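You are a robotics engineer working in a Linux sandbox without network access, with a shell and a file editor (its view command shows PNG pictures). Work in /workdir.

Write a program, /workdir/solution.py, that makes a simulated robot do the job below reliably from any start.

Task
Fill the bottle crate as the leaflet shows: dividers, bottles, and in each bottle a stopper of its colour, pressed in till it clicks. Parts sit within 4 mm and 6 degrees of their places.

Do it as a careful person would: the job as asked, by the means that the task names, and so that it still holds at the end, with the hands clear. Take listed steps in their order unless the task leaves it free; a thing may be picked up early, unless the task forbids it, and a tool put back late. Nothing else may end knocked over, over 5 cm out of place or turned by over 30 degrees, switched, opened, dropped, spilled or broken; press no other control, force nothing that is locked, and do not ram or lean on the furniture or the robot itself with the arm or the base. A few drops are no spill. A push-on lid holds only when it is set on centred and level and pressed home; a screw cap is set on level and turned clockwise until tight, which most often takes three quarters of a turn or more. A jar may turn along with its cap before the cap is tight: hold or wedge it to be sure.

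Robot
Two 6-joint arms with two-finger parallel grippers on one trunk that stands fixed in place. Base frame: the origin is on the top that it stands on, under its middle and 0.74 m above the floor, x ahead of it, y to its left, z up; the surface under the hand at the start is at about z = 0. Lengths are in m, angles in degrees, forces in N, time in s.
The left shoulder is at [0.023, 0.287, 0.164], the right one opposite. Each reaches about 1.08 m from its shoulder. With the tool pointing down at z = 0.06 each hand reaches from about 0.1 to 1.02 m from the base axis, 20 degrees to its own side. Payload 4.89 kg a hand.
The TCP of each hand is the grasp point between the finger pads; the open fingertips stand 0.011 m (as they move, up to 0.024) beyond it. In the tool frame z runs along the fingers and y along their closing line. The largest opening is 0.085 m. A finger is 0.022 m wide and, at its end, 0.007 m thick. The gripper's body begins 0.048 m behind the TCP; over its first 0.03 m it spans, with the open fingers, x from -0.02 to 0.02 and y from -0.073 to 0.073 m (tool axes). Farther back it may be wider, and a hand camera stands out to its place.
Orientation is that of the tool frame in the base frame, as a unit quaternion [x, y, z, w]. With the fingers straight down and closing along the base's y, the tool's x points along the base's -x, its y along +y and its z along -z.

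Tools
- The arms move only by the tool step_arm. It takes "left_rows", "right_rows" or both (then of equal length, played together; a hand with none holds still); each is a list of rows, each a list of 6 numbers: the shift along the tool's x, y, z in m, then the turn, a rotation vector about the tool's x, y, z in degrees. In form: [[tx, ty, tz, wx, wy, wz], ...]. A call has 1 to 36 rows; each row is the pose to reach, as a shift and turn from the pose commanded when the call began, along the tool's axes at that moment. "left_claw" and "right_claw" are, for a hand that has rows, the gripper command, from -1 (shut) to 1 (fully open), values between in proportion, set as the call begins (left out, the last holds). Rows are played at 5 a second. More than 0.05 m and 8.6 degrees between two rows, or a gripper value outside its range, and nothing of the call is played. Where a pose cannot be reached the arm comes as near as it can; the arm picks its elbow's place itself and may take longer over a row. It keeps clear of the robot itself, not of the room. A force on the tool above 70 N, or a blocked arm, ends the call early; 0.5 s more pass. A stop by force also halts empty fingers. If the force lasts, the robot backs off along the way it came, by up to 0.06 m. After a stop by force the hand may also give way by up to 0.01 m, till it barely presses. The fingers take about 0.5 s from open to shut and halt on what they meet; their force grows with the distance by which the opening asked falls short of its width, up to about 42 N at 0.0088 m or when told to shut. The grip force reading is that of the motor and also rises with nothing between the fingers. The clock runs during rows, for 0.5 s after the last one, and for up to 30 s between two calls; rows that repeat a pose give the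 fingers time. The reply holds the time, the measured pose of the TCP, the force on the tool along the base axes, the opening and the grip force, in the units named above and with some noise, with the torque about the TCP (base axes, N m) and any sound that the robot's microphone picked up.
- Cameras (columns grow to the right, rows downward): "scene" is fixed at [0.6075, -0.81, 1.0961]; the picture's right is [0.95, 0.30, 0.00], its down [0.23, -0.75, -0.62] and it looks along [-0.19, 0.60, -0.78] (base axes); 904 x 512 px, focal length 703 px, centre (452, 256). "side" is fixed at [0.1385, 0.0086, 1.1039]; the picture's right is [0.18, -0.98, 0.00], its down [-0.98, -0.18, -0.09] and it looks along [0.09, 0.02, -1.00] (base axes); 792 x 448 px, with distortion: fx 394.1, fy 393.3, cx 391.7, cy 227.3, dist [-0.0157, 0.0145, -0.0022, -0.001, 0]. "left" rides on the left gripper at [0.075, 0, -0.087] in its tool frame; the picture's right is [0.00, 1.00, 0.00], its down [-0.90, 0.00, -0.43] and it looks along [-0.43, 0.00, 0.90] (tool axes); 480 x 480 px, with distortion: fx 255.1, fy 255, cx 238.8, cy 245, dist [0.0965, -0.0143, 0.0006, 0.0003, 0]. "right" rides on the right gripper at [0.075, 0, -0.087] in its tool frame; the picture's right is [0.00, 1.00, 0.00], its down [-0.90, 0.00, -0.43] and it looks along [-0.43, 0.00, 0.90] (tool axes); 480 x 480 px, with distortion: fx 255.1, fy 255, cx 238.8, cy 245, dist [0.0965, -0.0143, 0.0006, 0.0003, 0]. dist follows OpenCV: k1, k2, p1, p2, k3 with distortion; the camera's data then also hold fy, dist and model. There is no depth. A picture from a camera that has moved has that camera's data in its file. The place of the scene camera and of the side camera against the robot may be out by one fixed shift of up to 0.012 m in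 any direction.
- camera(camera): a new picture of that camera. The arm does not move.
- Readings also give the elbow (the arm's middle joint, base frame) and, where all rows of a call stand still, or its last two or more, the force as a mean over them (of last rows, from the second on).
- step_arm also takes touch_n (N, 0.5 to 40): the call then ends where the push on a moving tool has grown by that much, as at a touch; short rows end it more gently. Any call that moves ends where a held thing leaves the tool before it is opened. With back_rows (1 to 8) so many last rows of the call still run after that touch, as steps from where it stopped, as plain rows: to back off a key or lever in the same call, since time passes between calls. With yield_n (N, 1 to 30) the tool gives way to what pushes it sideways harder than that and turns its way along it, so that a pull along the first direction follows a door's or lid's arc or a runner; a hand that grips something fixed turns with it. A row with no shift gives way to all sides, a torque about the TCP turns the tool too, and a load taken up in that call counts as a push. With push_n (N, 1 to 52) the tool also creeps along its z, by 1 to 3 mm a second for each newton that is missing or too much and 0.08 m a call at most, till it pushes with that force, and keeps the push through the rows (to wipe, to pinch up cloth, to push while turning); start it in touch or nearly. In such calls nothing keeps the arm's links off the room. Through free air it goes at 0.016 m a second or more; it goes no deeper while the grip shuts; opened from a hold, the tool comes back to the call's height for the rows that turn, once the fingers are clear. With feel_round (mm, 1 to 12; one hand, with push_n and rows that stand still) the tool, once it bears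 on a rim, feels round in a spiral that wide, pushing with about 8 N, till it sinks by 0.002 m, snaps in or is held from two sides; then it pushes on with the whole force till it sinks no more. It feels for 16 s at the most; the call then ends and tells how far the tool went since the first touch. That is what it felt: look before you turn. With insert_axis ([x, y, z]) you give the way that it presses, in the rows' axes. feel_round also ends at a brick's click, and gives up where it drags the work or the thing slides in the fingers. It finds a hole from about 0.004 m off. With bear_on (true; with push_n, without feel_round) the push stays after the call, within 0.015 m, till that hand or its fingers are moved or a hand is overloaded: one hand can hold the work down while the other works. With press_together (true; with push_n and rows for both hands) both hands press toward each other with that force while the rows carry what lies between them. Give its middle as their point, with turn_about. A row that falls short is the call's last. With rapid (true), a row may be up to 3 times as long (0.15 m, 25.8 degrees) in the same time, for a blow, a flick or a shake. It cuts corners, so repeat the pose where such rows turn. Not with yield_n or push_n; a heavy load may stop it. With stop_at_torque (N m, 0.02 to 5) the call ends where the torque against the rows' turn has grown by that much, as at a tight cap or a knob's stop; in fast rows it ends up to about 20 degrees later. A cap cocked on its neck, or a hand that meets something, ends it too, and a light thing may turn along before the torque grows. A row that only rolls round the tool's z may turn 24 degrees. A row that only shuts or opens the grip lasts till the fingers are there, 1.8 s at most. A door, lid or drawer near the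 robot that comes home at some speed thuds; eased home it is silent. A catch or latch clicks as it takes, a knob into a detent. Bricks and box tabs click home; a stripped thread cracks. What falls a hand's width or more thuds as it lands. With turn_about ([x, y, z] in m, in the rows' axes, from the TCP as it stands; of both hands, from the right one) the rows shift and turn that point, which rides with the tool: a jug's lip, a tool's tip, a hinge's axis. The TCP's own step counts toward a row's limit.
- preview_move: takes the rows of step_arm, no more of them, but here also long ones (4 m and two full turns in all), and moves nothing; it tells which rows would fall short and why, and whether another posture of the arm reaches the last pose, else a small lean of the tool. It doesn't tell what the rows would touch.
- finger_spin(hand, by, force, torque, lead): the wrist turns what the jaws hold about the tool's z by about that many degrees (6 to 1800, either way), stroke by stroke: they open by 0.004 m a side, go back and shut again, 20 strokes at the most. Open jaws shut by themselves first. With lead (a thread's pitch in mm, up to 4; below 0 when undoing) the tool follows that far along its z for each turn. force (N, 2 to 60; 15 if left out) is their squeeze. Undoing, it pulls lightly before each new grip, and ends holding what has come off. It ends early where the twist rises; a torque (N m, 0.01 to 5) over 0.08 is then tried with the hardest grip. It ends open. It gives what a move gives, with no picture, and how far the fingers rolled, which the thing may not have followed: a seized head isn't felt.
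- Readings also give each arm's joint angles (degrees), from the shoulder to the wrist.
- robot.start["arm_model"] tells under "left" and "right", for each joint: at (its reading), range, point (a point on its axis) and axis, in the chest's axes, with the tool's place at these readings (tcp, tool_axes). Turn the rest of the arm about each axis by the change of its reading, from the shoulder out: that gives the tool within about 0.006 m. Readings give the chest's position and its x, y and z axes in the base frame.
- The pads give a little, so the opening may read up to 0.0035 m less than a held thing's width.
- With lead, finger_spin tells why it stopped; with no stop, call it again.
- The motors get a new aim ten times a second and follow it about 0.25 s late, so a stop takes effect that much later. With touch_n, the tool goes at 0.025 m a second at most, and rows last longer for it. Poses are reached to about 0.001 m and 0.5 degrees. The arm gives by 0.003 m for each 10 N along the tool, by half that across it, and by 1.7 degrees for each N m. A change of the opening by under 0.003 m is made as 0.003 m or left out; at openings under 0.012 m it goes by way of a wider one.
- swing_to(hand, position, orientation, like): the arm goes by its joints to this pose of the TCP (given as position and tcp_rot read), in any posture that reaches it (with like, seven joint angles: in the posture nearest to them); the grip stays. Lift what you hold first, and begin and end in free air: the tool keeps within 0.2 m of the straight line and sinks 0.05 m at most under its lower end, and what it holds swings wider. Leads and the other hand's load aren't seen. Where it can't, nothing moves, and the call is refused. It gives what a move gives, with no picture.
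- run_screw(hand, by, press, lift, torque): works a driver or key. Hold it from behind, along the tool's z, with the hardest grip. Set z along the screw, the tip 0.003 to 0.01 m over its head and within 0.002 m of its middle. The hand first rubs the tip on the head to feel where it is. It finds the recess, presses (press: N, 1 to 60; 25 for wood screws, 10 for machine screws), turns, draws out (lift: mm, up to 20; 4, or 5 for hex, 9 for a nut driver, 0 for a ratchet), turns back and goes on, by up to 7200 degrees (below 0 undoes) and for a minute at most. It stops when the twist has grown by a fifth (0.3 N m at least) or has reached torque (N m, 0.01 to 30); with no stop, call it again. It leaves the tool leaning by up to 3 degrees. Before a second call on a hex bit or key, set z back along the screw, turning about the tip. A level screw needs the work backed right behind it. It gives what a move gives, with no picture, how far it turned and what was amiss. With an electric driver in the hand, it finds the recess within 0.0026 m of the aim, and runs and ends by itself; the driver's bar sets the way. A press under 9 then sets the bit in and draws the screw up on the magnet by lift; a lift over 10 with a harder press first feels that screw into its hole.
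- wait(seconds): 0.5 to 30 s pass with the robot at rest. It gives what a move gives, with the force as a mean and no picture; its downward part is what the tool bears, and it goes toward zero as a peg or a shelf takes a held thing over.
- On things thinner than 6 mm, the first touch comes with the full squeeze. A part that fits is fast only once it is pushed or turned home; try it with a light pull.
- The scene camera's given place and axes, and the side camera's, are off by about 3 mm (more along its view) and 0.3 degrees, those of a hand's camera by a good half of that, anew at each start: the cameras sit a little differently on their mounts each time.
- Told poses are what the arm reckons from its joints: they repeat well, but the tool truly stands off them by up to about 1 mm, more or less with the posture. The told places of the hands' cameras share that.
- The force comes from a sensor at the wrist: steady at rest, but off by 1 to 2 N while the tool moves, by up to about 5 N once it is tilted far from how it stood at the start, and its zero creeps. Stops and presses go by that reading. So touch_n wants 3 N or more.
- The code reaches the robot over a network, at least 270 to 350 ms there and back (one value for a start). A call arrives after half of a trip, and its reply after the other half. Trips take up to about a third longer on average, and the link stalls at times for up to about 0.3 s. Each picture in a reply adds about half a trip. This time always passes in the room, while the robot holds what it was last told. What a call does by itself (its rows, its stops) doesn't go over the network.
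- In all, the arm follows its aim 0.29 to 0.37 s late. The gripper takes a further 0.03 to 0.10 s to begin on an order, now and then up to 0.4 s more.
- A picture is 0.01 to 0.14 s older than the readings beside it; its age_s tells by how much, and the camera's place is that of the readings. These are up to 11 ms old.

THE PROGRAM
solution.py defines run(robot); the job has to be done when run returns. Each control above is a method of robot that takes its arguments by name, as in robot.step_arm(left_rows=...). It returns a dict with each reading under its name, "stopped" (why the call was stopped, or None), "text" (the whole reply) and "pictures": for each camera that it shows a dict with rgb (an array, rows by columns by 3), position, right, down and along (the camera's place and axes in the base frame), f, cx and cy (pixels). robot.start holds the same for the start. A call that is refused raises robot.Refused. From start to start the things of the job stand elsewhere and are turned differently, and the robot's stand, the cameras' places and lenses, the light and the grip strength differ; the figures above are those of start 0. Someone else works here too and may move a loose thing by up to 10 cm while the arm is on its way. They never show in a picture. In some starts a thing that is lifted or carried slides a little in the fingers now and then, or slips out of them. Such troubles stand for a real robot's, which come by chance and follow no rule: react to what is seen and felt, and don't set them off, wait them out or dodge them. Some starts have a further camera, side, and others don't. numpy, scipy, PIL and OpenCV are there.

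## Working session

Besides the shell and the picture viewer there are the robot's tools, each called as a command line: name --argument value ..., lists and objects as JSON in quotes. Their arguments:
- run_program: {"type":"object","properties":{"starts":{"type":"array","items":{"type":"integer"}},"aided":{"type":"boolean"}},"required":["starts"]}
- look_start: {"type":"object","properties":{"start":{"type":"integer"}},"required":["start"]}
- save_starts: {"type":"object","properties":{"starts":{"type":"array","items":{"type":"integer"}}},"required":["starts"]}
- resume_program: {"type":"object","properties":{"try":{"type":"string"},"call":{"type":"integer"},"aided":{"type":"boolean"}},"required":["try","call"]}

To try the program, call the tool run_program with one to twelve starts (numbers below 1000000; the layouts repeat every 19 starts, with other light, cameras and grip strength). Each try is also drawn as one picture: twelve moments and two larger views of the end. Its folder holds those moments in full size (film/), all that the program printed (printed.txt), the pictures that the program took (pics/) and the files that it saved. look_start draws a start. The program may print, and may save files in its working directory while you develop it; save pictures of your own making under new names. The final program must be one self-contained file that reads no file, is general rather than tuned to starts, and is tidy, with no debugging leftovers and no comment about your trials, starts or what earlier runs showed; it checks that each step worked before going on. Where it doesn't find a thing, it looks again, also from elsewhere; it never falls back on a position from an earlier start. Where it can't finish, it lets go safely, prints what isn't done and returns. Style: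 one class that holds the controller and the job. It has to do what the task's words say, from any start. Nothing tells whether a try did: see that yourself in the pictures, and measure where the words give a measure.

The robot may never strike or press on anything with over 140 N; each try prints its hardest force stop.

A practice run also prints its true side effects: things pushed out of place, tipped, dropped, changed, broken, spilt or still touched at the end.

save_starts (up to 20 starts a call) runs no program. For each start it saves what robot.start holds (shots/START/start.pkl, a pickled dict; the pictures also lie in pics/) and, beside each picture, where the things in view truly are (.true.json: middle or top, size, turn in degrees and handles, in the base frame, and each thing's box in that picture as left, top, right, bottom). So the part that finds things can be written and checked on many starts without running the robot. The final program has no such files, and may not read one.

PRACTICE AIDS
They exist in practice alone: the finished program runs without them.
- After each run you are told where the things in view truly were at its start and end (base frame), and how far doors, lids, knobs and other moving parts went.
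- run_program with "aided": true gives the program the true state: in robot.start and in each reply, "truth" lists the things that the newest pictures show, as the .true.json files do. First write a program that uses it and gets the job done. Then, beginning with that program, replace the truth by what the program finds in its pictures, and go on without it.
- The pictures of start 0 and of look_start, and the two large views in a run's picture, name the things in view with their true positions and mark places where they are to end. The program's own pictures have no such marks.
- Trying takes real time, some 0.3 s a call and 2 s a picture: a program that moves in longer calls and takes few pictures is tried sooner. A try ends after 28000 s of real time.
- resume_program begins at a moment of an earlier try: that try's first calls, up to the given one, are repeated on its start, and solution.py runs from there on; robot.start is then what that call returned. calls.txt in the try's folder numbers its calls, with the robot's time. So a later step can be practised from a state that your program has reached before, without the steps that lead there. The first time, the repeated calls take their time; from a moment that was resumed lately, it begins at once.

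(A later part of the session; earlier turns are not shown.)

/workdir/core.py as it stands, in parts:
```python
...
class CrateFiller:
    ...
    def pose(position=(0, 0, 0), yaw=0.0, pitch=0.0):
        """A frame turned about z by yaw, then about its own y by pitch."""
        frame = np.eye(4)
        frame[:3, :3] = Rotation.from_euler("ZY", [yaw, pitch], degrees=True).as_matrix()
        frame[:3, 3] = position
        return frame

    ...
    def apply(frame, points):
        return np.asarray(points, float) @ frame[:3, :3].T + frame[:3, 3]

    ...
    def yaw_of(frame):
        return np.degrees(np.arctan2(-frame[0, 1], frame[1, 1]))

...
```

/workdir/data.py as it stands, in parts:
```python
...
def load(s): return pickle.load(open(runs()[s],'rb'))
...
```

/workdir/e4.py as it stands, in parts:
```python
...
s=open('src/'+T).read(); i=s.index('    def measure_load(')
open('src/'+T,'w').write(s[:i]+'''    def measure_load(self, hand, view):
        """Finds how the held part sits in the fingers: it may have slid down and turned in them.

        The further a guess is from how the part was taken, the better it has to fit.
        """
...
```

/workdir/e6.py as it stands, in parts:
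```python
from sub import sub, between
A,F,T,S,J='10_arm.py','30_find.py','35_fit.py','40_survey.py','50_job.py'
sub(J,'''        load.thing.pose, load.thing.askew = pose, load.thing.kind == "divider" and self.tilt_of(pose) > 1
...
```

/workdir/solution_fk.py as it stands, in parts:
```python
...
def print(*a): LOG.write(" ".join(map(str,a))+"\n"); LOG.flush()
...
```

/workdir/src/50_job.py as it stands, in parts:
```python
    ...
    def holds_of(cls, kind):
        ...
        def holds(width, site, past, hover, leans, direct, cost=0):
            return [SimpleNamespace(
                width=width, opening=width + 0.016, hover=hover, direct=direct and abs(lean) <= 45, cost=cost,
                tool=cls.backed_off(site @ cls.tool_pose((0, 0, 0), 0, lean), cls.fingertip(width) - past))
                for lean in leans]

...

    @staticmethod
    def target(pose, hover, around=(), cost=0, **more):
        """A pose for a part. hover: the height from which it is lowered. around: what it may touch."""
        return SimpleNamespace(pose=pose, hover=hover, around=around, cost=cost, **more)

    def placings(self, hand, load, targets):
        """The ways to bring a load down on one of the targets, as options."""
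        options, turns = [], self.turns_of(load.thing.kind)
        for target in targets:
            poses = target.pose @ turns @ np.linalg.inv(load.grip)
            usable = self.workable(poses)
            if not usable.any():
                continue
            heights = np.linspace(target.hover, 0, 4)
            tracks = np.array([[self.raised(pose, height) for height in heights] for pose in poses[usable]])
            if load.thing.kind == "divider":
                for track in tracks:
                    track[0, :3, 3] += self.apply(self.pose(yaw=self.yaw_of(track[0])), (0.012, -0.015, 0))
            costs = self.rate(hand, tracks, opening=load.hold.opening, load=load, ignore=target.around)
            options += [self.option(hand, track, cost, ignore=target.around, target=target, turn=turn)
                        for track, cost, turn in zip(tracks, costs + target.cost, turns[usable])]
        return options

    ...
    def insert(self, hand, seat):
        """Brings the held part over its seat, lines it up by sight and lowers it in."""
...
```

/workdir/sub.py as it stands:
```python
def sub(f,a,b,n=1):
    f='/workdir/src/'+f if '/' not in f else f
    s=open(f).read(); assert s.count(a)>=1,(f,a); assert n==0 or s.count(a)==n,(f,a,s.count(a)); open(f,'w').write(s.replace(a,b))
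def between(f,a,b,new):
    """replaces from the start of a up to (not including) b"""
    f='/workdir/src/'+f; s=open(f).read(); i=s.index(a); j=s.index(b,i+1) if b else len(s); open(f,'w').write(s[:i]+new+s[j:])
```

```bash
cd /workdir && grep -n -B6 -A3 "did not get where" runs/027_start33/log.txt | cut -c1-200; n=$(grep -n "did not close" runs/027_start33/log.txt | cut -d: -f1); sed -n "$((n-9)),$((n+85))p" runs/027_start33/log.txt | cut -c1-150 | sed 's/ F \[.*\] w / w /'
```

```text
252-    #188 t389.6 r n8 {'push_n': 32} [0.389, 0.0043, 0.198] e [-1.1, -0.2, 1.3, 0.2, -0.3, 0.0] F [-3.1, -3.8, 32.5] T [-0.17, 0.15, 0.0] w 0.0 heard: snap
253-    #189 t391.2 r n3 {} [0.3879, 0.0041, 0.2226] e [-0.1, 0.5, 15.2, 0.1, 0.0, -0.0] F [-0.1, -0.1, -0.1] T [0.01, -0.01, 0.0] w 0.0 
254-RESULT stopper cream [-0.062, 0.031] True
255-STEP stopper cream [-0.062, -0.031] cpu 30
256-    #192 t397.1 r n17 {} [0.0214, -0.2247, 0.6617] e [1.2, -2.8, -0.8, -0.3, -0.2, -0.2] F [0.1, 0.4, 0.0] T [-0.04, 0.03, 0.0] w 0.0 
257-    #194 t403.5 l n25 {'left_claw': 0.08} [0.1431, -0.2905, 0.0938] e [0.4, 5.9, -2.3, -0.5, 0.1, -0.2] F [0.2, 0.6, 0.2] T [-0.04, 0.01, 0.01] w 0.0463 
258:Trying again: the left arm did not get where it was sent: None.
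259-    #195 t405.3 l n3 {'left_claw': 0.42} [0.1431, -0.2906, 0.0938] e [-0.1, 0.0, 0.0, 0.0, -0.1, -0.1] F [0.3, 0.4, 0.3] T [-0.01, 0.02, 0.01] w 0.0603 
260-    #196 t406.4 l n1 {} [0.1431, -0.2906, 0.0938] e [-0.1, 0.0, 0.0, 0.0, -0.1, -0.1] F [0.4, 0.4, 0.3] T [-0.01, 0.03, 0.0] w 0.0603 
261-    #198 t409.3 l n6 {'left_claw': 0.08} [0.1446, -0.2958, 0.0915] e [-0.4, 0.5, 0.3, 0.2, -0.3, 0.0] F [-0.2, 0.2, 0.0] T [0.01, -0.04, 0.01] w 0.0463 
RESULT stopper red [0.0, 0.031] True
STEP stopper red [0.0, -0.031] cpu 37
    #246 t504.8 l n11 {'left_claw': 0.08} [0.3849, -0.2274, 0.0925] e [-0.2, 0.7, -0.9, -0.1, 0.0, -0.2] w 0.0
  pick left stopper [0.396, -0.212] lean 15 cost 1.15
    #247 picture 40 left
  measure stopper#100 True share 0.72 moved [-0.5, -0.6, -0.0] err [-0.9, -1.2, 0.0] tilt 0.0/0
    #248 t507.7 l n1 {} [0.3872, -0.2241, 0.0772] e [0.5, 0.8, -1.4, 0.0, 0.0, -0.4] w 0.046 
    #249 t510.3 l n8 {'touch_n': 5} [0.3924, -0.2159, 0.0394] e [0.2, 0.7, -0.8, 0.0, 0.0, -0.4] w 0.046 
    #250 t512.0 l n3 {'left_claw': -1.0} [0.3925, -0.2159, 0.0392] e [0.2, 0.8, -0.6, -0.0, 0.0, -0.1] w 0.0 
Trying again: the fingers did not close on the stopper.
    #251 t513.9 l n3 {'left_claw': -0.67} [0.3924, -0.2159, 0.0391] e [0.1, 0.7, -0.5, -0.0, 0.0, -0.1] w 0
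    #252 t515.6 l n4 {} [0.3922, -0.2157, 0.0921] e [0.2, 0.5, -0.4, -0.0, 0.0, -0.1] w 0.014 
    #254 t522.0 l n23 {'left_claw': 0.08} [0.3901, -0.2281, 0.0924] e [-0.7, -0.9, -0.8, 0.1, 0.1, -0.3] w 0.0
    #255 t524.0 l n5 {'left_claw': 0.08} [0.3893, -0.2297, 0.0924] e [-0.5, -0.8, -0.6, -0.0, 0.2, -0.2] w 
  pick left stopper [0.395, -0.212] lean 15 cost 1.18
    #256 picture 41 left
      gone red stopper#100 [0.395, -0.212] notruth
      new red stopper#790 [0.296, -0.215]  err [-1.4, 0.7, 0.0] tilt 90.0/90 
  measure stopper#100 False share -1.00 moved [0.0, 0.0, 0.0] notruth
Trying again: the stopper does not show where it should be.
    #257 t526.7 l n3 {'left_claw': 0.41} [0.3893, -0.2296, 0.0922] e [-0.5, -0.7, -0.4, -0.0, 0.2, -0.2] w 0
    #258 t527.9 l n1 {} [0.3893, -0.2296, 0.0922] e [-0.5, -0.7, -0.4, -0.0, 0.2, -0.2] w 0.0601 
  drag stopper [0.296, -0.215, 0.015]
    #260 t532.1 l n5 {'left_claw': 0.13} [0.3197, -0.2145, 0.0725] e [0.3, -0.2, -0.7, 0.2, 0.1, -0.2] w 0.0481
    #261 t535.9 l n14 {'touch_n': 4} [0.3199, -0.2149, 0.0327] e [0.7, -0.5, -0.9, 0.2, 0.1, -0.2] w 0.0481 
    #262 t538.0 l n3 {'left_claw': -1.0} [0.3199, -0.2149, 0.0326] e [0.7, -0.5, -0.8, 0.2, 0.1, -0.2] w 0.02
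    #263 t541.5 l n13 {'touch_n': 8} [0.2732, -0.1978, 0.0353] e [0.6, -0.7, -0.5, 0.2, 0.1, -0.2] w 0.0296 
    #264 t543.3 l n3 {'left_claw': 0.13} [0.2732, -0.1977, 0.0353] e [0.5, -0.7, -0.5, 0.2, 0.1, -0.2] w 0.048
    #265 t545.1 l n4 {'left_claw': 0.18} [0.2732, -0.1973, 0.0958] e [0.2, -0.6, -1.0, 0.1, 0.1, -0.2] w 0.0
    #266 picture 42 left
      gone red stopper#790 [0.296, -0.215] notruth
      new red stopper#810 [0.258, -0.198]  err [-0.7, -0.4, 0.0] tilt 90.0/90 
Trying again: no stopper can be reached.
    #267 t547.8 l n3 {'left_claw': 0.53} [0.2732, -0.1973, 0.0955] e [0.2, -0.6, -0.7, 0.1, 0.1, -0.2] w 0.06
    #268 t548.9 l n1 {} [0.2732, -0.1973, 0.0955] e [0.2, -0.6, -0.7, 0.1, 0.1, -0.2] w 0.0653 
  drag stopper [0.258, -0.198, 0.015]
    #270 t553.0 l n5 {'left_claw': 0.13} [0.2814, -0.203, 0.0727] e [0.7, -0.7, -0.9, -0.0, 0.0, -0.4] w 0.0484
    #271 t556.7 l n14 {'touch_n': 4} [0.2813, -0.2032, 0.0322] e [0.9, -0.7, -0.4, -0.0, 0.0, -0.4] w 0.0484 
    #272 t558.8 l n3 {'left_claw': -1.0} [0.2815, -0.2032, 0.0327] e [0.8, -0.9, -0.9, -0.0, 0.0, -0.4] w 0.
    #273 t562.3 l n13 {'touch_n': 8} [0.2345, -0.1864, 0.0353] e [1.0, -1.0, -0.5, -0.0, 0.0, -0.4] w 0.0164 
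    #274 t564.1 l n3 {'left_claw': 0.13} [0.2345, -0.1863, 0.0352] e [1.0, -1.0, -0.4, -0.0, 0.0, -0.4] w 0.048
    #275 t565.9 l n4 {'left_claw': 0.18} [0.2342, -0.1852, 0.0956] e [0.2, -0.2, -0.8, -0.0, 0.0, -0.4] w 0.05
    #276 picture 43 left
      gone red stopper#810 [0.258, -0.198] notruth
      new red stopper#830 [0.207, -0.19]  err [-0.5, 0.1, -0.0] tilt 90.0/90 
Trying again: no stopper can be reached.
    #277 t568.5 l n3 {'left_claw': 0.52} [0.2345, -0.1865, 0.0952] e [1.1, -1.1, -0.4, -0.0, 0.0, -0.4] w 0.
    #278 t569.7 l n1 {} [0.2345, -0.1865, 0.0953] e [1.1, -1.1, -0.5, -0.0, 0.0, -0.4] w 0.0647 
  drag stopper [0.207, -0.19, 0.015]
    #280 t573.7 l n5 {'left_claw': 0.13} [0.2291, -0.2017, 0.0727] e [0.2, -1.1, -0.9, 0.3, 0.1, -0.3] w 0.0481
    #281 t577.5 l n14 {'touch_n': 4} [0.2292, -0.2017, 0.0323] e [0.1, -1.1, -0.5, 0.3, 0.1, -0.3] w 0.0481 
    #282 t579.3 l n3 {'left_claw': -1.0} [0.2293, -0.2017, 0.0325] e [0.0, -1.2, -0.7, 0.3, 0.2, -0.3] w 0.034
    #283 t582.9 l n13 {'touch_n': 8} [0.22, -0.1527, 0.0358] e [0.6, -1.0, -1.0, 0.3, 0.2, -0.3] w 0.0348 
    #284 t584.7 l n3 {'left_claw': 0.13} [0.22, -0.1528, 0.0356] e [0.7, -1.1, -0.8, 0.3, 0.2, -0.3] w 0.0484 
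    #285 t586.6 l n4 {'left_claw': 0.18} [0.2202, -0.1528, 0.0961] e [0.5, -1.2, -1.3, 0.4, 0.2, -0.2] w 0.0
    #286 picture 44 left
      gone red stopper#830 [0.207, -0.19] notruth
      new red stopper#850 [0.193, -0.151]  err [-0.5, 0.4, 0.5] tilt 62.0/61 
Trying again: no stopper can be reached.
    #287 t589.3 l n3 {'left_claw': 0.53} [0.2202, -0.1528, 0.0958] e [0.5, -1.2, -1.0, 0.3, 0.2, -0.3] w 0.0
    #288 t590.5 l n1 {} [0.2202, -0.1528, 0.0958] e [0.5, -1.2, -1.0, 0.3, 0.2, -0.3] w 0.0653 
    #290 t594.5 l n13 {'left_claw': 0.08} [0.2255, -0.1776, 0.0865] e [-0.8, -0.2, -1.0, 0.1, -0.1, -0.1] F [-0.3, 0.5, -0.4] T [-0.02, -0.03, 0.01] w
  pick left stopper [0.193, -0.151] lean 17 cost 2.33
    #291 picture 45 left
  measure stopper#850 True share 0.85 moved [-0.6, -1.0, 0.0] err [-0.4, 0.1, 0.5] tilt 62.0/61
    #292 t597.6 l n1 {} [0.2227, -0.1738, 0.071] e [-0.8, -0.6, -1.3, 0.2, -0.1, -0.2] w 0.0463 
    #293 t600.2 l n8 {'touch_n': 5} [0.2126, -0.1664, 0.0341] e [-0.8, -0.8, -1.2, 0.1, -0.2, -0.1] w 0.0463 
    #294 t602.0 l n3 {'left_claw': -1.0} [0.2127, -0.1664, 0.0339] e [-0.9, -0.8, -1.0, 0.1, -0.2, -0.1] w 0
    #295 t603.6 l n3 {} [0.2126, -0.1662, 0.0544] e [-0.8, -0.7, -1.0, 0.1, -0.2, -0.1] w 0.0299 
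  insert
    #297 t610.5 l n28 {} [0.3242, -0.0707, 0.2426] e [-0.2, 0.0, -0.5, -0.2, 0.1, -0.3] w 0.0299 
    #298 picture 46 left
  measure bottle#0 True share 0.63 moved [0.1, 1.2, 0.0] err [-0.6, 2.4, -0.0] tilt 0.0/0
  measure_load stopper [0.76, 0.75, 0.76, 0.41] change [0.5, -0.5, -0.7, -0.0, -0.0, -0.0] err [-0.9, 0.5, 0.8] tilt 0.2/0
    #299 t613.4 l n5 {} [0.3237, -0.0698, 0.2013] e [-0.3, -0.3, -0.4, -0.1, 0.0, -0.3] w 0.0299 
    #300 t617.7 l n17 {'touch_n': 4} [0.3237, -0.0695, 0.1854] e [-0.5, -0.5, -0.3, -0.1, 0.0, -0.3] w 0.0299 
    #301 t618.9 l n1 {'touch_n': 5} [0.3234, -0.0699, 0.1845] e [-0.2, -0.3, -0.7, -0.1, 0.0, -0.3] w 0.0299 
    #302 t621.4 l n11 {'touch_n': 5} [0.3238, -0.0708, 0.1806] e [-4.0, -1.0, -5.6, -0.1, 0.0, -0.3] w 0.02
    #303 t623.2 l n3 {'left_claw': 0.08} [0.3236, -0.0698, 0.1809] e [-0.9, 0.5, 0.4, 0.0, 0.0, 0.0] w 0.0463 
    #304 t625.0 l n4 {} [0.3127, -0.1069, 0.2199] e [-1.0, 0.9, 0.5, 0.0, 0.0, 0.0] w 0.0463 
    #305 picture 47 left
  measure stopper#850 True share 0.88 moved [0.8, 1.2, 0.0] err [0.1, 3.6, -2.0] tilt 0.0/0
  press
    #308 t631.1 l n17 {} [0.0727, 0.2208, 0.6611] e [-1.8, -1.3, -0.2, -0.1, 0.1, -0.1] w 0.0463 
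    #310 t635.5 r n16 {'right_claw': -1.0} [0.3276, -0.0571, 0.2171] e [0.9, -0.1, 0.7, -0.1, 0.2, -0.0] w 
    #311 t638.1 r n10 {'touch_n': 4} [0.3278, -0.057, 0.1991] e [0.7, -0.2, -9.3, 0.0, 0.3, -0.0] w 0.0 stoppe
    #312 t640.7 r n8 {'push_n': 12} [0.3285, -0.0563, 0.1989] e [-1.0, -0.0, 0.2, -0.1, -0.1, -0.0] w 0.0 
    #313 t643.3 r n8 {'push_n': 22} [0.3287, -0.0564, 0.1987] e [-1.1, -0.2, 0.4, 0.0, -0.4, 0.0] w 0.0 
    #314 t645.8 r n8 {'push_n': 32} [0.329, -0.0557, 0.1977] e [-1.8, 0.1, 1.4, 0.1, -0.2, 0.0] w 0.0 heard:
    #315 t647.4 r n3 {} [0.3278, -0.0567, 0.2242] e [0.5, 0.0, 13.6, -0.0, 0.0, -0.0] w 0.0 
RESULT stopper red [0.0, -0.031] True
STEP stopper green [0.062, 0.031] cpu 48
    #318 t653.1 r n15 {} [0.071, -0.2188, 0.6597] e [0.5, 0.6, 1.2, 0.0, -0.3, 0.2] w 0.0 
    #320 t658.4 l n20 {'left_claw': 0.08} [0.2006, -0.2203, 0.0935] e [-3.0, 1.0, 0.6, -0.2, -0.1, 0.0] w 0.04
  pick left stopper [0.201, -0.223] lean 0 cost 0.52
```

```bash
cd /workdir && for s in 35 36; do n=$(grep -n -m1 "bottle does not show" runs/027_start$s/log.txt | cut -d: -f1); sed -n "$((n-12)),$((n+16))p" runs/027_start$s/log.txt | cut -c1-150 | sed 's/ F \[.*\] w / w /'; done
```

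```text
    #177 t385.4 l n19 {'left_claw': 0.08} [0.4213, -0.4823, 0.0783] e [-0.0, -1.1, -0.3, 0.1, -0.0, -0.3] w 
  pick left stopper [0.4, -0.536] lean 32 cost 1.68
    #178 picture 34 left
  measure stopper#702 True share 0.75 moved [2.7, 1.2, 0.0] err [2.2, 1.0, 0.5] tilt 62.0/61
    #179 t388.6 l n2 {} [0.4134, -0.4872, 0.0648] e [-0.8, -0.1, -0.6, 0.3, -0.2, -0.0] w 0.0463 
    #180 t391.2 l n8 {'touch_n': 5} [0.4092, -0.507, 0.0322] e [-0.9, -0.6, -0.6, 0.5, -0.2, -0.1] w 0.0463 
    #181 t393.0 l n3 {'left_claw': -1.0} [0.4094, -0.5069, 0.0323] e [-0.8, -0.4, -0.7, 0.3, -0.2, -0.0] w 
    #182 t394.6 l n3 {} [0.4093, -0.5068, 0.0524] e [-0.5, -0.6, -0.4, 0.3, -0.2, -0.0] w 0.0304 
  insert
    #184 t400.6 l n23 {} [0.4002, 0.0489, 0.2439] e [0.0, 1.0, 1.1, 0.3, -0.2, 0.3] w 0.0304 
    #185 picture 35 left
  measure bottle#15 False share 0.00 moved [0.0, 0.0, 0.0] err [1.0, 0.8, -0.0] tilt 0.0/0
Trying again: the bottle does not show where it should be.
    #186 t402.5 l n1 {} [0.4003, 0.0486, 0.2439] e [-0.2, 0.9, 0.9, 0.3, -0.2, 0.3] w 0.0304 
  insert
    #188 t405.2 l n6 {} [0.4044, 0.0514, 0.244] e [-1.1, 1.3, 0.3, 0.1, 0.0, 0.3] w 0.0304 
    #189 picture 36 left
  measure bottle#15 False share 0.00 moved [0.0, 0.0, 0.0] err [1.0, 0.8, -0.0] tilt 0.0/0
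Trying again: the bottle does not show where it should be.
    #190 t407.1 l n1 {} [0.4043, 0.0514, 0.2441] e [-1.0, 1.3, 0.3, 0.1, -0.0, 0.4] w 0.0304 
  insert
    #192 t410.9 l n12 {} [0.4037, 0.0618, 0.2442] e [-1.4, -0.3, -0.1, 0.1, 0.6, -0.1] w 0.0304 
    #193 picture 37 left
  measure bottle#15 False share 0.00 moved [0.0, 0.0, 0.0] err [1.0, 0.8, -0.0] tilt 0.0/0
Trying again: the bottle does not show where it should be.
    #194 t413.2 l n1 {} [0.4037, 0.0623, 0.2441] e [-1.7, 0.1, -0.1, 0.1, 0.5, -0.0] w 0.0304 
  put_down
    #196 t416.9 l n11 {} [0.4051, 0.2476, 0.0759] e [-1.0, 0.3, 0.5, -0.2, 0.5, 0.1] w 0.0304 
    #197 picture 38 left
    #261 t555.1 l n14 {'left_claw': 0.08} [0.2777, -0.3166, 0.0775] e [-1.5, -1.0, 1.5, 0.2, -0.2, -0.1] w 0.0
  pick left stopper [0.223, -0.328] lean 32 cost 1.77
    #262 picture 48 left
  measure stopper#841 True share 0.82 moved [-1.4, -1.0, -0.0] err [-3.7, -2.0, 0.5] tilt 62.0/61
    #263 t558.2 l n2 {} [0.2649, -0.3113, 0.0638] e [-1.3, -0.8, 0.8, 0.4, -0.2, 0.2] w 0.0464 head pan, til
    #264 t560.8 l n8 {'touch_n': 5} [0.2481, -0.3206, 0.0313] e [-1.5, -1.0, 0.8, 0.4, -0.2, 0.2] w 0.0464 head
    #265 t562.5 l n3 {'left_claw': -1.0} [0.2478, -0.3207, 0.0308] e [-1.5, -1.0, 1.4, 0.2, -0.2, -0.1] w 0.0
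    #266 t564.1 l n3 {} [0.2476, -0.3205, 0.0515] e [-1.7, -1.3, 1.3, 0.3, -0.2, -0.1] w 0.0295 head pan, til
  insert
    #268 t570.9 l n27 {} [0.3223, 0.1453, 0.2443] e [-0.4, -0.2, 0.4, 0.0, -0.1, 0.5] w 0.0295 head pan, til
    #269 picture 49 left
  measure bottle#20 False share 0.00 moved [0.0, 0.0, 0.0] err [0.2, -0.5, -0.0] tilt 0.0/0
Trying again: the bottle does not show where it should be.
    #270 t572.8 l n1 {} [0.3224, 0.1452, 0.2444] e [-0.3, -0.1, 0.3, -0.2, -0.2, 0.4] w 0.0295 head pan, til
  insert
    #272 t575.9 l n9 {} [0.3212, 0.152, 0.2443] e [0.1, -0.5, 0.7, -0.3, -0.3, 0.2] w 0.0295 head pan, tilt: 
    #273 picture 50 left
  measure bottle#20 False share 0.00 moved [0.0, 0.0, 0.0] err [0.2, -0.5, -0.0] tilt 0.0/0
Trying again: the bottle does not show where it should be.
    #274 t577.8 l n1 {} [0.3212, 0.1521, 0.2443] e [0.1, -0.6, 0.7, -0.3, -0.2, 0.1] w 0.0295 head pan, til
  insert
    #276 t584.7 l n28 {} [0.3357, 0.1521, 0.2683] e [-0.3, 0.4, 0.4, -0.2, 0.4, 0.1] w 0.0292 head pan, tilt:
    #277 t587.5 l n9 {} [0.3382, 0.1519, 0.2447] e [-0.5, 0.0, -0.2, -0.3, 0.2, 0.1] w 0.0292 head pan, tilt
    #278 picture 51 left
  measure bottle#20 False share 0.00 moved [0.0, 0.0, 0.0] err [0.2, -0.5, -0.0] tilt 0.0/0
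Trying again: the bottle does not show where it should be.
    #279 t589.3 l n1 {} [0.3382, 0.1519, 0.2448] e [-0.5, 0.0, -0.2, -0.3, 0.2, 0.1] w 0.0292 head pan, tilt
  put_down
    #281 t594.1 l n17 {} [0.3669, 0.3457, 0.0762] e [-0.7, 0.1, 0.3, -0.3, 0.2, 0.2] w 0.0292 head pan, tilt:
```

```bash
cd /workdir && export OMP_NUM_THREADS=1; cat > /tmp/ed.py <<'EOF'
import sys; sys.path.insert(0,'/workdir')
from sub import *
sub('50_job.py','''                width=width, opening=width + 0.016, hover=hover, direct=direct and abs(lean) <= 45, cost=cost,
''','''                width=width, opening=width + 0.016, hover=hover, cost=cost,
                lean=lean, direct=direct and abs(lean) <= 45,
''')
sub('50_job.py','''    def placings(self, hand, load, targets):
''','''    @staticmethod
    def aside_for(load):
        """How far beside its target a part hovers, along the tool's level axes, so that it hides nothing."""
        if load.thing.kind == "stopper" and load.hold.direct:
            return np.array([0.0015 * max(load.hold.lean, 0), 0, 0])
        return np.array([0.012, -0.015, 0]) * (load.thing.kind == "divider")

    def placings(self, hand, load, targets):
''')
sub('50_job.py','''            if load.thing.kind == "divider":
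                for track in tracks:
                    track[0, :3, 3] += self.apply(self.pose(yaw=self.yaw_of(track[0])), (0.012, -0.015, 0))
''','''            for track in tracks:
                aside = self.apply(self.pose(yaw=self.yaw_of(track[0])), self.aside_for(load))
                track[:2, :3, 3] += aside, aside / 2
''')
EOF
python3 /tmp/ed.py; cat > src/dev_lean_tail.py <<'EOF'
class Lean(Real):
    want=0
    def grasps(s,part,targets,direct=False):
        os=super().grasps(part,targets,direct)
        if part.kind=='stopper' and direct:
            for o in os: o.cost+=abs(o.hold.lean-s.want)/5
        return os
    def complete(s,seat):
        if seat.kind=='stopper': s.want={0:30,30:45,45:15,15:-30,-30:-45,-45:30}[s.want]; print('WANT',s.want)
        return super().complete(seat)
CLS=Lean
EOF
./mk real lean; n=$(grep -n -m1 "bottle slipped" runs/027_start36/log.txt | cut -d: -f1); sed -n "$((n-12)),$((n+45))p" runs/027_start36/log.txt | cut -c1-150 | sed 's/ F \[.*\] w / w /'; grep -m1 "head pan" runs/027_start36/log.txt | cut -c100-400
```

```text
RESULT bottle red [0.0, 0.031] True
STEP bottle red [0.0, -0.031] cpu 20
    #119 t253.2 l n10 {'left_claw': 0.08} [0.3982, 0.4248, 0.2118] e [-1.0, -0.3, -1.3, -0.1, -0.1, 0.3] w 0.
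  pick left bottle [0.381, 0.434] lean 15 cost 1.25
    #120 picture 23 left
  measure bottle#1 True share 0.89 moved [-0.9, -0.0, 0.0] err [-0.4, -0.4, 0.0] tilt 0.0/0
    #121 t255.4 l n2 {} [0.3928, 0.4269, 0.1925] e [-1.2, -0.5, -0.9, -0.1, 0.0, 0.1] w 0.0457 head pan, tilt:
    #122 t258.4 l n10 {'touch_n': 5} [0.3815, 0.4341, 0.1488] e [-0.9, 0.4, -1.1, -0.1, 0.0, 0.1] w 0.0457 hea
    #123 t260.2 l n3 {'left_claw': -1.0} [0.3816, 0.4341, 0.1488] e [-1.0, 0.4, -1.1, -0.1, -0.1, 0.1] w 0.028
    #124 t261.6 l n2 {} [0.3807, 0.4339, 0.1683] e [-0.4, -0.2, -0.4, 0.0, -0.0, 0.1] w 0.0284 head pan, tilt:
  insert
    #126 t263.9 l n30 {} [0.3923, 0.437, 0.2866] e [334.2, -112.8, 51.7, 23.6, 0.1, -89.1] w 0.0 head pan, til
Trying again: the bottle slipped out of the fingers.
    #127 t265.7 l n3 {'left_claw': -0.67} [0.3923, 0.4371, 0.2866] e [0.0, 0.1, 0.0, 0.1, 0.1, 0.0] w 0.014 h
    #129 t272.0 l n8 {'left_claw': 1.0} [0.4605, 0.2995, 0.3702] e [-0.5, 0.3, -0.4, 0.2, 0.1, -0.1] w 0.085
    #130 picture 24 left
      new red bottle#461 [0.431, 0.432] askew err [-1.2, -2.7, 7.0] tilt 92.8/90 
    #132 t276.6 l n12 {'left_claw': 1.0} [0.5901, 0.4503, 0.3704] e [0.0, 0.3, -0.4, 0.1, 0.2, 0.1] w 0.0853 
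    #133 picture 25 left
      askew red bottle#461 [0.434, 0.433] 2 err [0.1, -1.0, 4.7] tilt 97.0/90
    #135 t281.7 l n12 {'left_claw': 1.0} [0.5897, 0.4503, 0.3702] e [0.4, -0.2, -0.1, 0.1, -0.2, 0.0] w 0.0853
    #136 picture 26 left
      askew red bottle#461 [0.433, 0.434] 3 err [-0.1, -1.1, 3.8] tilt 94.6/90
    #138 t287.4 l n8 {'left_claw': 0.08} [0.4468, 0.5143, 0.2041] e [0.1, 0.3, -0.0, -0.2, -0.2, -0.2] w 0.046
  pick left bottle [0.433, 0.545] lean 30 cost 2.18
    #139 picture 27 left
      askew red bottle#461 [0.433, 0.434] 3 err [-0.1, -1.1, 3.8] tilt 94.6/90
  measure bottle#3 True share 0.82 moved [-0.2, 0.3, 0.0] err [-0.2, -0.3, 0.0] tilt 0.0/0
    #140 t289.5 l n2 {} [0.4424, 0.5235, 0.187] e [0.1, 0.1, 0.2, -0.2, -0.2, 0.1] w 0.0464 head pan, tilt: [
    #141 t292.5 l n10 {'touch_n': 5} [0.4336, 0.5436, 0.1477] e [-0.4, -0.0, -0.2, -0.2, -0.2, 0.1] w 0.0464
    #142 t294.2 l n3 {'left_claw': -1.0} [0.4339, 0.5434, 0.1479] e [-0.6, 0.2, -0.6, -0.0, -0.1, 0.1] w 0.02
    #143 t295.8 l n3 {} [0.4331, 0.5442, 0.1676] e [0.2, -0.2, 0.2, 0.0, -0.3, 0.0] w 0.0295 head pan, tilt: 
  put_down
    #145 t301.2 l n20 {} [0.36, 0.3185, 0.1882] e [0.3, 0.4, -0.4, -0.0, -0.1, 0.0] w 0.0295 head pan, tilt:
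    #146 picture 28 left
      askew red bottle#461 [0.432, 0.435] 4 err [-0.8, -0.3, 3.6] tilt 94.7/90
  measure_load bottle [0.83, 0.83, 0.83, 0.67] change [-1.8, 0.6, -0.5, 0.1, 0.3, 0.0] err [-1.2, 0.3, -0.2] tilt 0.3/0
    #147 t304.6 l n1 {} [0.3592, 0.3178, 0.1738] e [0.4, -0.2, -0.4, 0.1, 0.3, -0.0] w 0.0295 head pan, til
    #148 t308.6 l n16 {'touch_n': 4} [0.3589, 0.3175, 0.1478] e [2.6, -0.4, -4.9, 0.1, 0.3, 0.1] w 0.0295 h
    #149 t310.4 l n3 {'left_claw': 0.08} [0.3589, 0.3175, 0.1479] e [0.0, -0.0, -0.1, -0.2, -0.5, -0.1] w 0.04
    #150 t312.2 l n4 {} [0.3503, 0.2867, 0.2046] e [0.6, -0.5, -0.2, -0.2, -0.5, -0.1] w 0.0461 head pan, t
    #151 picture 29 left
      askew red bottle#461 [0.431, 0.434] 4 err [-1.2, -0.5, 3.4] tilt 93.5/90
  measure bottle#3 True share 0.86 moved [-0.9, -0.6, 0.0] err [-0.9, -0.6, 0.0] tilt 0.0/0
    #153 t323.2 l n29 {'left_claw': 0.55} [0.5025, 0.4813, 0.1021] e [0.1, 0.6, 0.7, -0.2, -0.3, 0.0] w 0.065
  pick left bottle [0.431, 0.434] lean 20 cost 3.42
    #154 picture 30 left
      askew red bottle#461 [0.43, 0.435] 4 err [-1.9, -0.0, 0.9] tilt 90.8/90
  measure bottle#461 True share 0.76 moved [-0.1, 0.7, -1.9] err [-1.8, 0.4, 0.0] tilt 90.0/90
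    #155 t327.1 l n2 {} [0.4923, 0.4784, 0.0789] e [0.5, 0.3, 0.9, -0.3, -0.5, -0.0] w 0.0659 head pan, tilt:
    #156 t330.0 l n10 {'touch_n': 5} [0.4776, 0.475, 0.0325] e [-0.2, 0.1, 0.6, -0.3, -0.5, -0.0] w 0.0659 
    #157 t331.8 l n3 {'left_claw': -1.0} [0.4774, 0.4749, 0.0328] e [-0.4, 0.0, 0.3, -0.3, -0.5, -0.0] w 0.04
    #158 t333.2 l n2 {} [0.478, 0.4749, 0.0519] e [0.2, 0.5, 1.0, -0.3, -0.5, -0.0] w 0.0493 head pan, til
  put_down
    #160 t341.8 l n36 {} [0.4552, 0.4517, 0.1816] e [-1.1, 0.4, -0.2, 0.1, 0.1, 0.1] w 0.0493 head pan, til
    #161 t343.6 l n4 {} [0.4282, 0.4798, 0.1015] e [-0.7, -0.9, 0.1, 0.1, -0.0, 0.3] w 0.0493 head pan, til
    #162 picture 31 left
  measure_load bottle [0.73, 0.73, 0.65, 0.42] change [-0.3, 0.1, 1.4, -0.4, 0.7, 0.0] err [-2.3, 0.4, -0.7] tilt 0.8/1
T [0.0, 0.07, -0.01] w 0.0853 head pan, tilt: [9.2, 63.6]
```

run_program --starts '[39,40,41,42]' --aided true

```text
start 39: the program ran to its end; ended at 738 s after 345 calls; force stops 0; side effects: none; picture: runs/028_start39/film.png
truly, at the start (base frame, m): slotted divider middle [0.523, -0.112, 0.044], turned -5.0 degrees; slotted divider middle [0.519, -0.168, 0.044], turned -5.0 degrees; cream liqueur bottle middle [0.208, -0.076, 0.075], turned -72.0 degrees; cream liqueur bottle middle [0.235, 0.33, 0.075], turned 3.0 degrees; red liqueur bottle middle [0.419, 0.319, 0.075], turned 69.0 degrees; red liqueur bottle middle [0.178, 0.382, 0.075], turned 176.0 degrees; green liqueur bottle middle [0.324, 0.29, 0.075], turned -178.0 degrees; green liqueur bottle middle [0.217, 0.147, 0.075], turned 85.0 degrees; cream stopper middle [0.385, -0.059, 0.015], turned -160.0 degrees; cream stopper middle [0.52, -0.259, 0.015], turned -161.0 degrees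; red stopper middle [0.213, 0.021, 0.015], turned 131.0 degrees; red stopper middle [0.609, -0.033, 0.015], turned -74.0 degrees; green stopper middle [0.099, -0.113, 0.015], turned -15.0 degrees; green stopper middle [0.486, 0.109, 0.015], turned 135.0 degrees; leaflet middle [0.636, 0.218, 0.133], turned -85.0 degrees; divider rack middle [0.521, -0.14, 0.013], turned -5.0 degrees
truly, at the end (base frame, m): slotted divider middle [0.365, 0.123, 0.04], turned -180.0 degrees; slotted divider middle [0.365, 0.06, 0.04], turned 0.0 degrees; cream liqueur bottle middle [0.395, 0.154, 0.083], turned -64.0 degrees; cream liqueur bottle middle [0.336, 0.153, 0.083], turned -17.0 degrees; red liqueur bottle middle [0.397, 0.093, 0.083], turned 31.0 degrees; red liqueur bottle middle [0.335, 0.09, 0.083], turned 155.0 degrees; green liqueur bottle middle [0.336, 0.028, 0.083], turned 159.0 degrees; green liqueur bottle middle [0.397, 0.031, 0.083], turned 57.0 degrees; cream stopper middle [0.336, 0.153, 0.159], turned -150.0 degrees; cream stopper middle [0.395, 0.154, 0.159], turned -127.0 degrees; red stopper middle [0.397, 0.093, 0.159], turned 117.0 degrees; red stopper middle [0.335, 0.09, 0.159], turned -122.0 degrees; green stopper middle [0.397, 0.031, 0.159], turned -94.0 degrees; green stopper middle [0.336, 0.028, 0.159], turned 40.0 degrees; bottle crate middle [0.364, 0.091, 0.035], turned -90.0 degrees; divider rack middle [0.521, -0.14, 0.013], turned -5.0 degrees

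start 40: the program ran to its end; ended at 817 s after 379 calls; force stops 0; side effects: none; picture: runs/028_start40/film.png
truly, at the start (base frame, m): slotted divider middle [0.532, -0.09, 0.044], turned -2.0 degrees; slotted divider middle [0.531, -0.146, 0.044], turned -2.0 degrees; cream liqueur bottle middle [0.201, 0.105, 0.075], turned 86.0 degrees; cream liqueur bottle middle [0.423, 0.243, 0.075], turned -111.0 degrees; red liqueur bottle middle [0.209, 0.356, 0.075], turned -27.0 degrees; red liqueur bottle middle [0.445, 0.53, 0.075], turned 70.0 degrees; green liqueur bottle middle [0.176, 0.22, 0.075], turned 125.0 degrees; green liqueur bottle middle [0.469, 0.358, 0.075], turned -144.0 degrees; cream stopper middle [0.199, 0.011, 0.015], turned 6.0 degrees; cream stopper middle [0.095, -0.129, 0.015], turned 172.0 degrees; red stopper middle [0.614, -0.216, 0.015], turned -141.0 degrees; red stopper middle [0.483, -0.036, 0.015], turned -89.0 degrees; green stopper middle [0.43, -0.25, 0.013], turned 106.0 degrees; green stopper middle [0.266, -0.065, 0.015], turned 41.0 degrees; leaflet middle [0.674, 0.21, 0.133], turned -90.0 degrees; divider rack middle [0.531, -0.118, 0.013], turned -2.0 degrees
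truly, at the end (base frame, m): slotted divider middle [0.362, 0.121, 0.04], turned 0.0 degrees; slotted divider middle [0.362, 0.058, 0.04], turned 0.0 degrees; cream liqueur bottle middle [0.394, 0.153, 0.083], turned 112.0 degrees; cream liqueur bottle middle [0.333, 0.152, 0.083], turned -129.0 degrees; red liqueur bottle middle [0.393, 0.089, 0.083], turned -77.0 degrees; red liqueur bottle middle [0.333, 0.092, 0.083], turned 42.0 degrees; green liqueur bottle middle [0.395, 0.029, 0.083], turned 91.0 degrees; green liqueur bottle middle [0.333, 0.028, 0.083], turned -154.0 degrees; cream stopper middle [0.394, 0.153, 0.159], turned -9.0 degrees; cream stopper middle [0.333, 0.152, 0.159], turned -159.0 degrees; red stopper middle [0.333, 0.092, 0.159], turned -47.0 degrees; red stopper middle [0.393, 0.089, 0.159], turned -69.0 degrees; green stopper middle [0.333, 0.028, 0.159], turned 166.0 degrees; green stopper middle [0.395, 0.029, 0.159], turned 125.0 degrees; bottle crate middle [0.361, 0.089, 0.035], turned -90.0 degrees; stopper block middle [0.34, -0.206, 0.01], turned -81.0 degrees

start 41: the program ran to its end; ended at 1220 s after 635 calls; force stops 0; side effects: none; picture: runs/028_start41/film.png
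truly, at the start (base frame, m): slotted divider middle [0.415, -0.205, 0.044], turned 9.0 degrees; slotted divider middle [0.424, -0.261, 0.044], turned 9.0 degrees; cream liqueur bottle middle [0.332, 0.193, 0.075], turned 10.0 degrees; cream liqueur bottle middle [0.398, 0.319, 0.075], turned 125.0 degrees; red liqueur bottle middle [0.188, -0.002, 0.075], turned -19.0 degrees; red liqueur bottle middle [0.5, 0.101, 0.075], turned 72.0 degrees; green liqueur bottle middle [0.218, 0.11, 0.075], turned 38.0 degrees; green liqueur bottle middle [0.207, 0.3, 0.075], turned -61.0 degrees; cream stopper middle [0.337, -0.333, 0.015], turned 99.0 degrees; cream stopper middle [0.385, -0.478, 0.015], turned -125.0 degrees; red stopper middle [0.342, -0.184, 0.015], turned -169.0 degrees; red stopper middle [0.155, -0.069, 0.015], turned 5.0 degrees; green stopper middle [0.2, -0.388, 0.015], turned -123.0 degrees; green stopper middle [0.483, -0.109, 0.015], turned -160.0 degrees; bottle crate middle [0.36, -0.01, 0.035], turned -90.0 degrees; leaflet middle [0.648, 0.144, 0.133], turned -91.0 degrees
truly, at the end (base frame, m): slotted divider middle [0.361, 0.023, 0.04], turned 0.0 degrees; slotted divider middle [0.362, -0.039, 0.04], turned 0.0 degrees; cream liqueur bottle middle [0.393, 0.055, 0.083], turned -4.0 degrees; cream liqueur bottle middle [0.33, 0.055, 0.083], turned 79.0 degrees; red liqueur bottle middle [0.391, -0.009, 0.083], turned 39.0 degrees; red liqueur bottle middle [0.33, -0.008, 0.083], turned 48.0 degrees; green liqueur bottle middle [0.393, -0.069, 0.083], turned 34.0 degrees; green liqueur bottle middle [0.332, -0.071, 0.083], turned -122.0 degrees; cream stopper middle [0.393, 0.055, 0.159], turned 117.0 degrees; cream stopper middle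 [0.33, 0.055, 0.159], turned 56.0 degrees; red stopper middle [0.439, -0.419, 0.015], turned -8.0 degrees; red stopper middle [0.391, -0.009, 0.159], turned 5.0 degrees; green stopper middle [0.2, -0.388, 0.015], turned -123.0 degrees; green stopper middle [0.483, -0.109, 0.015], turned -160.0 degrees

start 42: the program ran to its end; ended at 1077 s after 492 calls; force stops 0; side effects: none; picture: runs/028_start42/film.png
truly, at the start (base frame, m): slotted divider middle [0.528, -0.208, 0.044], turned -31.0 degrees; slotted divider middle [0.499, -0.256, 0.044], turned -31.0 degrees; cream liqueur bottle middle [0.269, 0.092, 0.075], turned 120.0 degrees; cream liqueur bottle middle [0.259, 0.324, 0.075], turned -70.0 degrees; red liqueur bottle middle [0.192, 0.194, 0.075], turned -164.0 degrees; red liqueur bottle middle [0.438, 0.023, 0.075], turned 69.0 degrees; green liqueur bottle middle [0.167, 0.062, 0.075], turned -145.0 degrees; green liqueur bottle middle [0.389, 0.149, 0.075], turned -64.0 degrees; cream stopper middle [0.016, -0.124, 0.015], turned -173.0 degrees; cream stopper middle [0.476, -0.05, 0.015], turned -23.0 degrees; red stopper middle [0.123, -0.059, 0.015], turned 2.0 degrees; red stopper middle [0.405, -0.375, 0.015], turned 117.0 degrees; green stopper middle [0.374, -0.238, 0.015], turned -119.0 degrees; green stopper middle [0.149, -0.325, 0.015], turned -97.0 degrees; leaflet middle [0.619, 0.125, 0.133], turned -89.0 degrees; divider rack middle [0.514, -0.232, 0.013], turned -31.0 degrees
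truly, at the end (base frame, m): slotted divider middle [0.309, -0.093, 0.04], turned -1.0 degrees; slotted divider middle [0.309, -0.031, 0.04], turned 0.0 degrees; cream liqueur bottle middle [0.339, -0.001, 0.083], turned 99.0 degrees; cream liqueur bottle middle [0.276, -0.003, 0.083], turned -83.0 degrees; red liqueur bottle middle [0.276, -0.063, 0.083], turned 163.0 degrees; red liqueur bottle middle [0.339, -0.063, 0.083], turned 14.0 degrees; green liqueur bottle middle [0.337, -0.125, 0.083], turned 172.0 degrees; green liqueur bottle middle [0.275, -0.123, 0.083], turned -80.0 degrees; cream stopper middle [0.276, -0.003, 0.159], turned -56.0 degrees; cream stopper middle [0.339, -0.001, 0.159], turned 10.0 degrees; red stopper middle [0.276, -0.063, 0.159], turned -30.0 degrees; red stopper middle [0.339, -0.063, 0.159], turned 163.0 degrees; green stopper middle [0.337, -0.125, 0.159], turned -134.0 degrees; green stopper middle [0.275, -0.123, 0.159], turned 98.0 degrees; bottle crate middle [0.309, -0.062, 0.035], turned -90.0 degrees
```

```bash
cd /workdir && ./sumup 028; for s in 39 40 41 42; do ./story runs/028_start$s "" 900 | cut -c1-700; done; for s in 39 40 41 42; do grep -E "WANT|pick . *[a-z]+ stopper|measure bottle.*|measure_load stopper" runs/028_start$s/log.txt | sed -n '/WANT/,$p' | cut -c1-140 | awk '/WANT/{printf "\n%s ",$2} /pick/{printf "| L%s ",$(NF-2)} /measure bottle/{printf "%s ",$5}'; echo; done
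```

```text
== 028_start39 snaps 6 thuds 0 leant 0 puts 0 END t 737.6 cpu 55 The crate is filled.
== 028_start40 snaps 6 thuds 0 leant 0 puts 0 END t 816.8 cpu 60 The crate is filled.
      1    the divider slipped out of the fingers.
      1    no stopper can be reached.
== 028_start41 snaps 3 thuds 0 leant 0 puts 20 END t 1219.5 cpu 255 Not done: red stopper, green stopper, green stopper.
== 028_start42 snaps 6 thuds 0 leant 0 puts 2 END t 1076.8 cpu 93 The crate is filled.
      1    the divider slipped out of the fingers.
      1    the divider stopped 43 mm above its seat.
      2    the divider stopped 42 mm above its seat.
      1    the divider did not stay as it was set down.
      1    the fingers did not close on the divider.
      1    the divider does not show where it should be.
      1    the divider stopped 62 mm above its seat.
END t 737.6 cpu 55
divider None:  Prd0 !divider slipped. Pld1 ins => True
stopper green:  DRAG !no stopper can be reached. Prs45 Pls32 ins press => True
END t 816.8 cpu 60
Not done: red stopper, green stopper, green stopper.
END t 1219.5 cpu 255
divider None:  Prd0 !divider slipped. Prd5 ins !divider stopped 43 mm above. ins !divider stopped 42 mm above. ins !divider stopped 42 mm above. put !divider did not stay as it was set down. Prd14 !fingers did not close on the divider. Prd15 !divider does not show. Prd14 put Prd47 ins !divider stopped 62 mm above. ins => True
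END t 1076.8 cpu 93

30 | L30 0.77 
45 | L45 0.79 
15 | L15 0.82 
-30 | L30 0.67 
-45 | L45 0.64 
30 | L30 0.79 

30 | L30 0.80 
45 | L45 0.77 
15 | L15 0.86 
-30 | L30 0.73 
-45 | L45 0.69 
30 | L45 | L32 0.81 

30 | L30 0.81 
45 | L45 0.80 
15 | L15 0.83 
-30 | L30 | L30 | L30 | L30 | L30 | L30 | L30 | L30 | L30 | L30 | L30 | L30 | L30 | L30 | L30 | L30 | L30 | L30 | L30 | L30 

30 | L30 0.80 
45 | L45 0.82 
15 | L15 0.77 
-30 | L30 0.72 
-45 | L45 0.69 
30 | L30 0.79 
```

```bash
cd /workdir && n=$(grep -n -m1 "WANT -30" runs/028_start41/log.txt | cut -d: -f1); sed -n "$((n)),$((n+62))p" runs/028_start41/log.txt | cut -c1-150 | sed 's/ F \[.*\] w / w /' | grep -v "^    #"; grep -E "pick . *[a-z]+ stopper" runs/028_start41/log.txt | tail -18 | cut -c1-80 | tr '\n' ';'
```

```text
WANT -30
STEP stopper red [0.0, -0.031] cpu 37
  pick left stopper [0.343, -0.184] lean 30 cost 3.90
  measure stopper#70 True share 0.78 moved [1.0, -0.3, -0.0] err [1.6, -0.2, -0.0] tilt 180.0/180
  put_down
    PREVIEW left hand would fall (row 27: the arm would meet the robot's body; short by 0.007 m and 0.0 degrees; no clear posture reaches the last pos
    PREVIEW left hand would fall (row 27: the arm would meet the robot's body; short by 0.007 m and 0.0 degrees; no clear posture reaches the last pos
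    PREVIEW left hand would fall (row 27: the arm would meet the robot's body; short by 0.007 m and 0.0 degrees; no clear posture reaches the last pos
    PREVIEW left hand would fall (row 27: the arm would meet the robot's body; short by 0.007 m and 0.0 degrees; no clear posture reaches the last pos
  measure_load stopper [0.59, 0.6, 0.35, 0.39] change [0.1, -0.5, -0.6, 0.2, 0.1, -0.0] err [-0.1, 1.5, 1.8] tilt 179.7/180
  measure stopper#70 True share 0.76 moved [-0.7, -0.7, 0.0] notruth
  pick left stopper [0.439, -0.421] lean 30 cost 3.44
  measure stopper#70 True share 0.78 moved [0.1, 0.2, -0.0] notruth
  put_down
    PREVIEW left hand would fall (row 25: the arm would meet the robot's body; short by 0.009 m and 4.0 degrees; no clear posture reaches the last pos
    PREVIEW left hand would fall (row 25: the arm would meet the robot's body; short by 0.009 m and 4.0 degrees; no clear posture reaches the last pos
    PREVIEW left hand would fall (row 25: the arm would meet the robot's body; short by 0.009 m and 4.0 degrees; no clear posture reaches the last pos
    PREVIEW left hand would fall (row 25: the arm would meet the robot's body; short by 0.009 m and 4.0 degrees; no clear posture reaches the last pos
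  measure_load stopper [0.7, 0.75, 0.69, 0.36] change [0.4, -2.3, 0.5, -2.5, -0.8, 0.0] err [-1.3, -1.4, -1.1] tilt 177.4/180
  measure stopper#70 True share 0.78 moved [-0.7, 0.8, 0.0] err [-1.7, -0.2, 0.0] tilt 180.0/180
  pick left stopper [0.439, -0.419] lean 30 cost 3.45
  measure stopper#70 True share 0.77 moved [0.3, 1.0, -0.0] err [-1.4, 0.8, -0.0] tilt 180.0/180
  put_down
    PREVIEW left hand would fall (row 25: the arm would meet the robot's body; short by 0.005 m and 2.0 degrees; no clear posture reaches the last pos
    PREVIEW left hand would fall (row 25: the arm would meet the robot's body; short by 0.005 m and 2.0 degrees; no clear posture reaches the last pos
    PREVIEW left hand would fall (row 25: the arm would meet the robot's body; short by 0.005 m and 2.0 degrees; no clear posture reaches the last pos
    PREVIEW left hand would fall (row 25: the arm would meet the robot's body; short by 0.005 m and 2.0 degrees; no clear posture reaches the last pos
  measure_load stopper [0.71, 0.71, 0.62, 0.35] change [1.0, -1.3, 0.4, -0.2, -0.2, 0.0] err [-1.3, -0.9, -0.3] tilt 179.6/180
  pick left stopper [0.439, -0.419] lean 30 cost 3.45;  pick left stopper [0.441, -0.418] lean 30 cost 3.42;  pick left stopper [0.439, -0.419] lean 30 cost 3.45;  pick left stopper [0.44, -0.419] lean 30 cost 3.46;  pick left stopper [0.44, -0.418] lean 30 cost 3.43;  pick left stopper [0.44, -0.42] lean 30 cost 3.47;  pick left stopper [0.439, -0.419] lean 30 cost 3.46;  pick left stopper [0.439, -0.419] lean 30 cost 3.48;  pick left stopper [0.44, -0.419] lean 30 cost 3.47;  pick left stopper [0.439, -0.42] lean 30 cost 3.48;  pick left stopper [0.439, -0.419] lean 30 cost 3.45;  pick left stopper [0.44, -0.419] lean 30 cost 3.48;  pick left stopper [0.439, -0.419] lean 30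 cost 3.47;  pick left stopper [0.44, -0.419] lean 30 cost 3.45;  pick left stopper [0.439, -0.42] lean 30 cost 3.44;  pick left stopper [0.439, -0.419] lean 30 cost 3.46;  pick left stopper [0.439, -0.42] lean 30 cost 3.47;  pick left stopper [0.44, -0.419] lean 30 cost 3.46;
```

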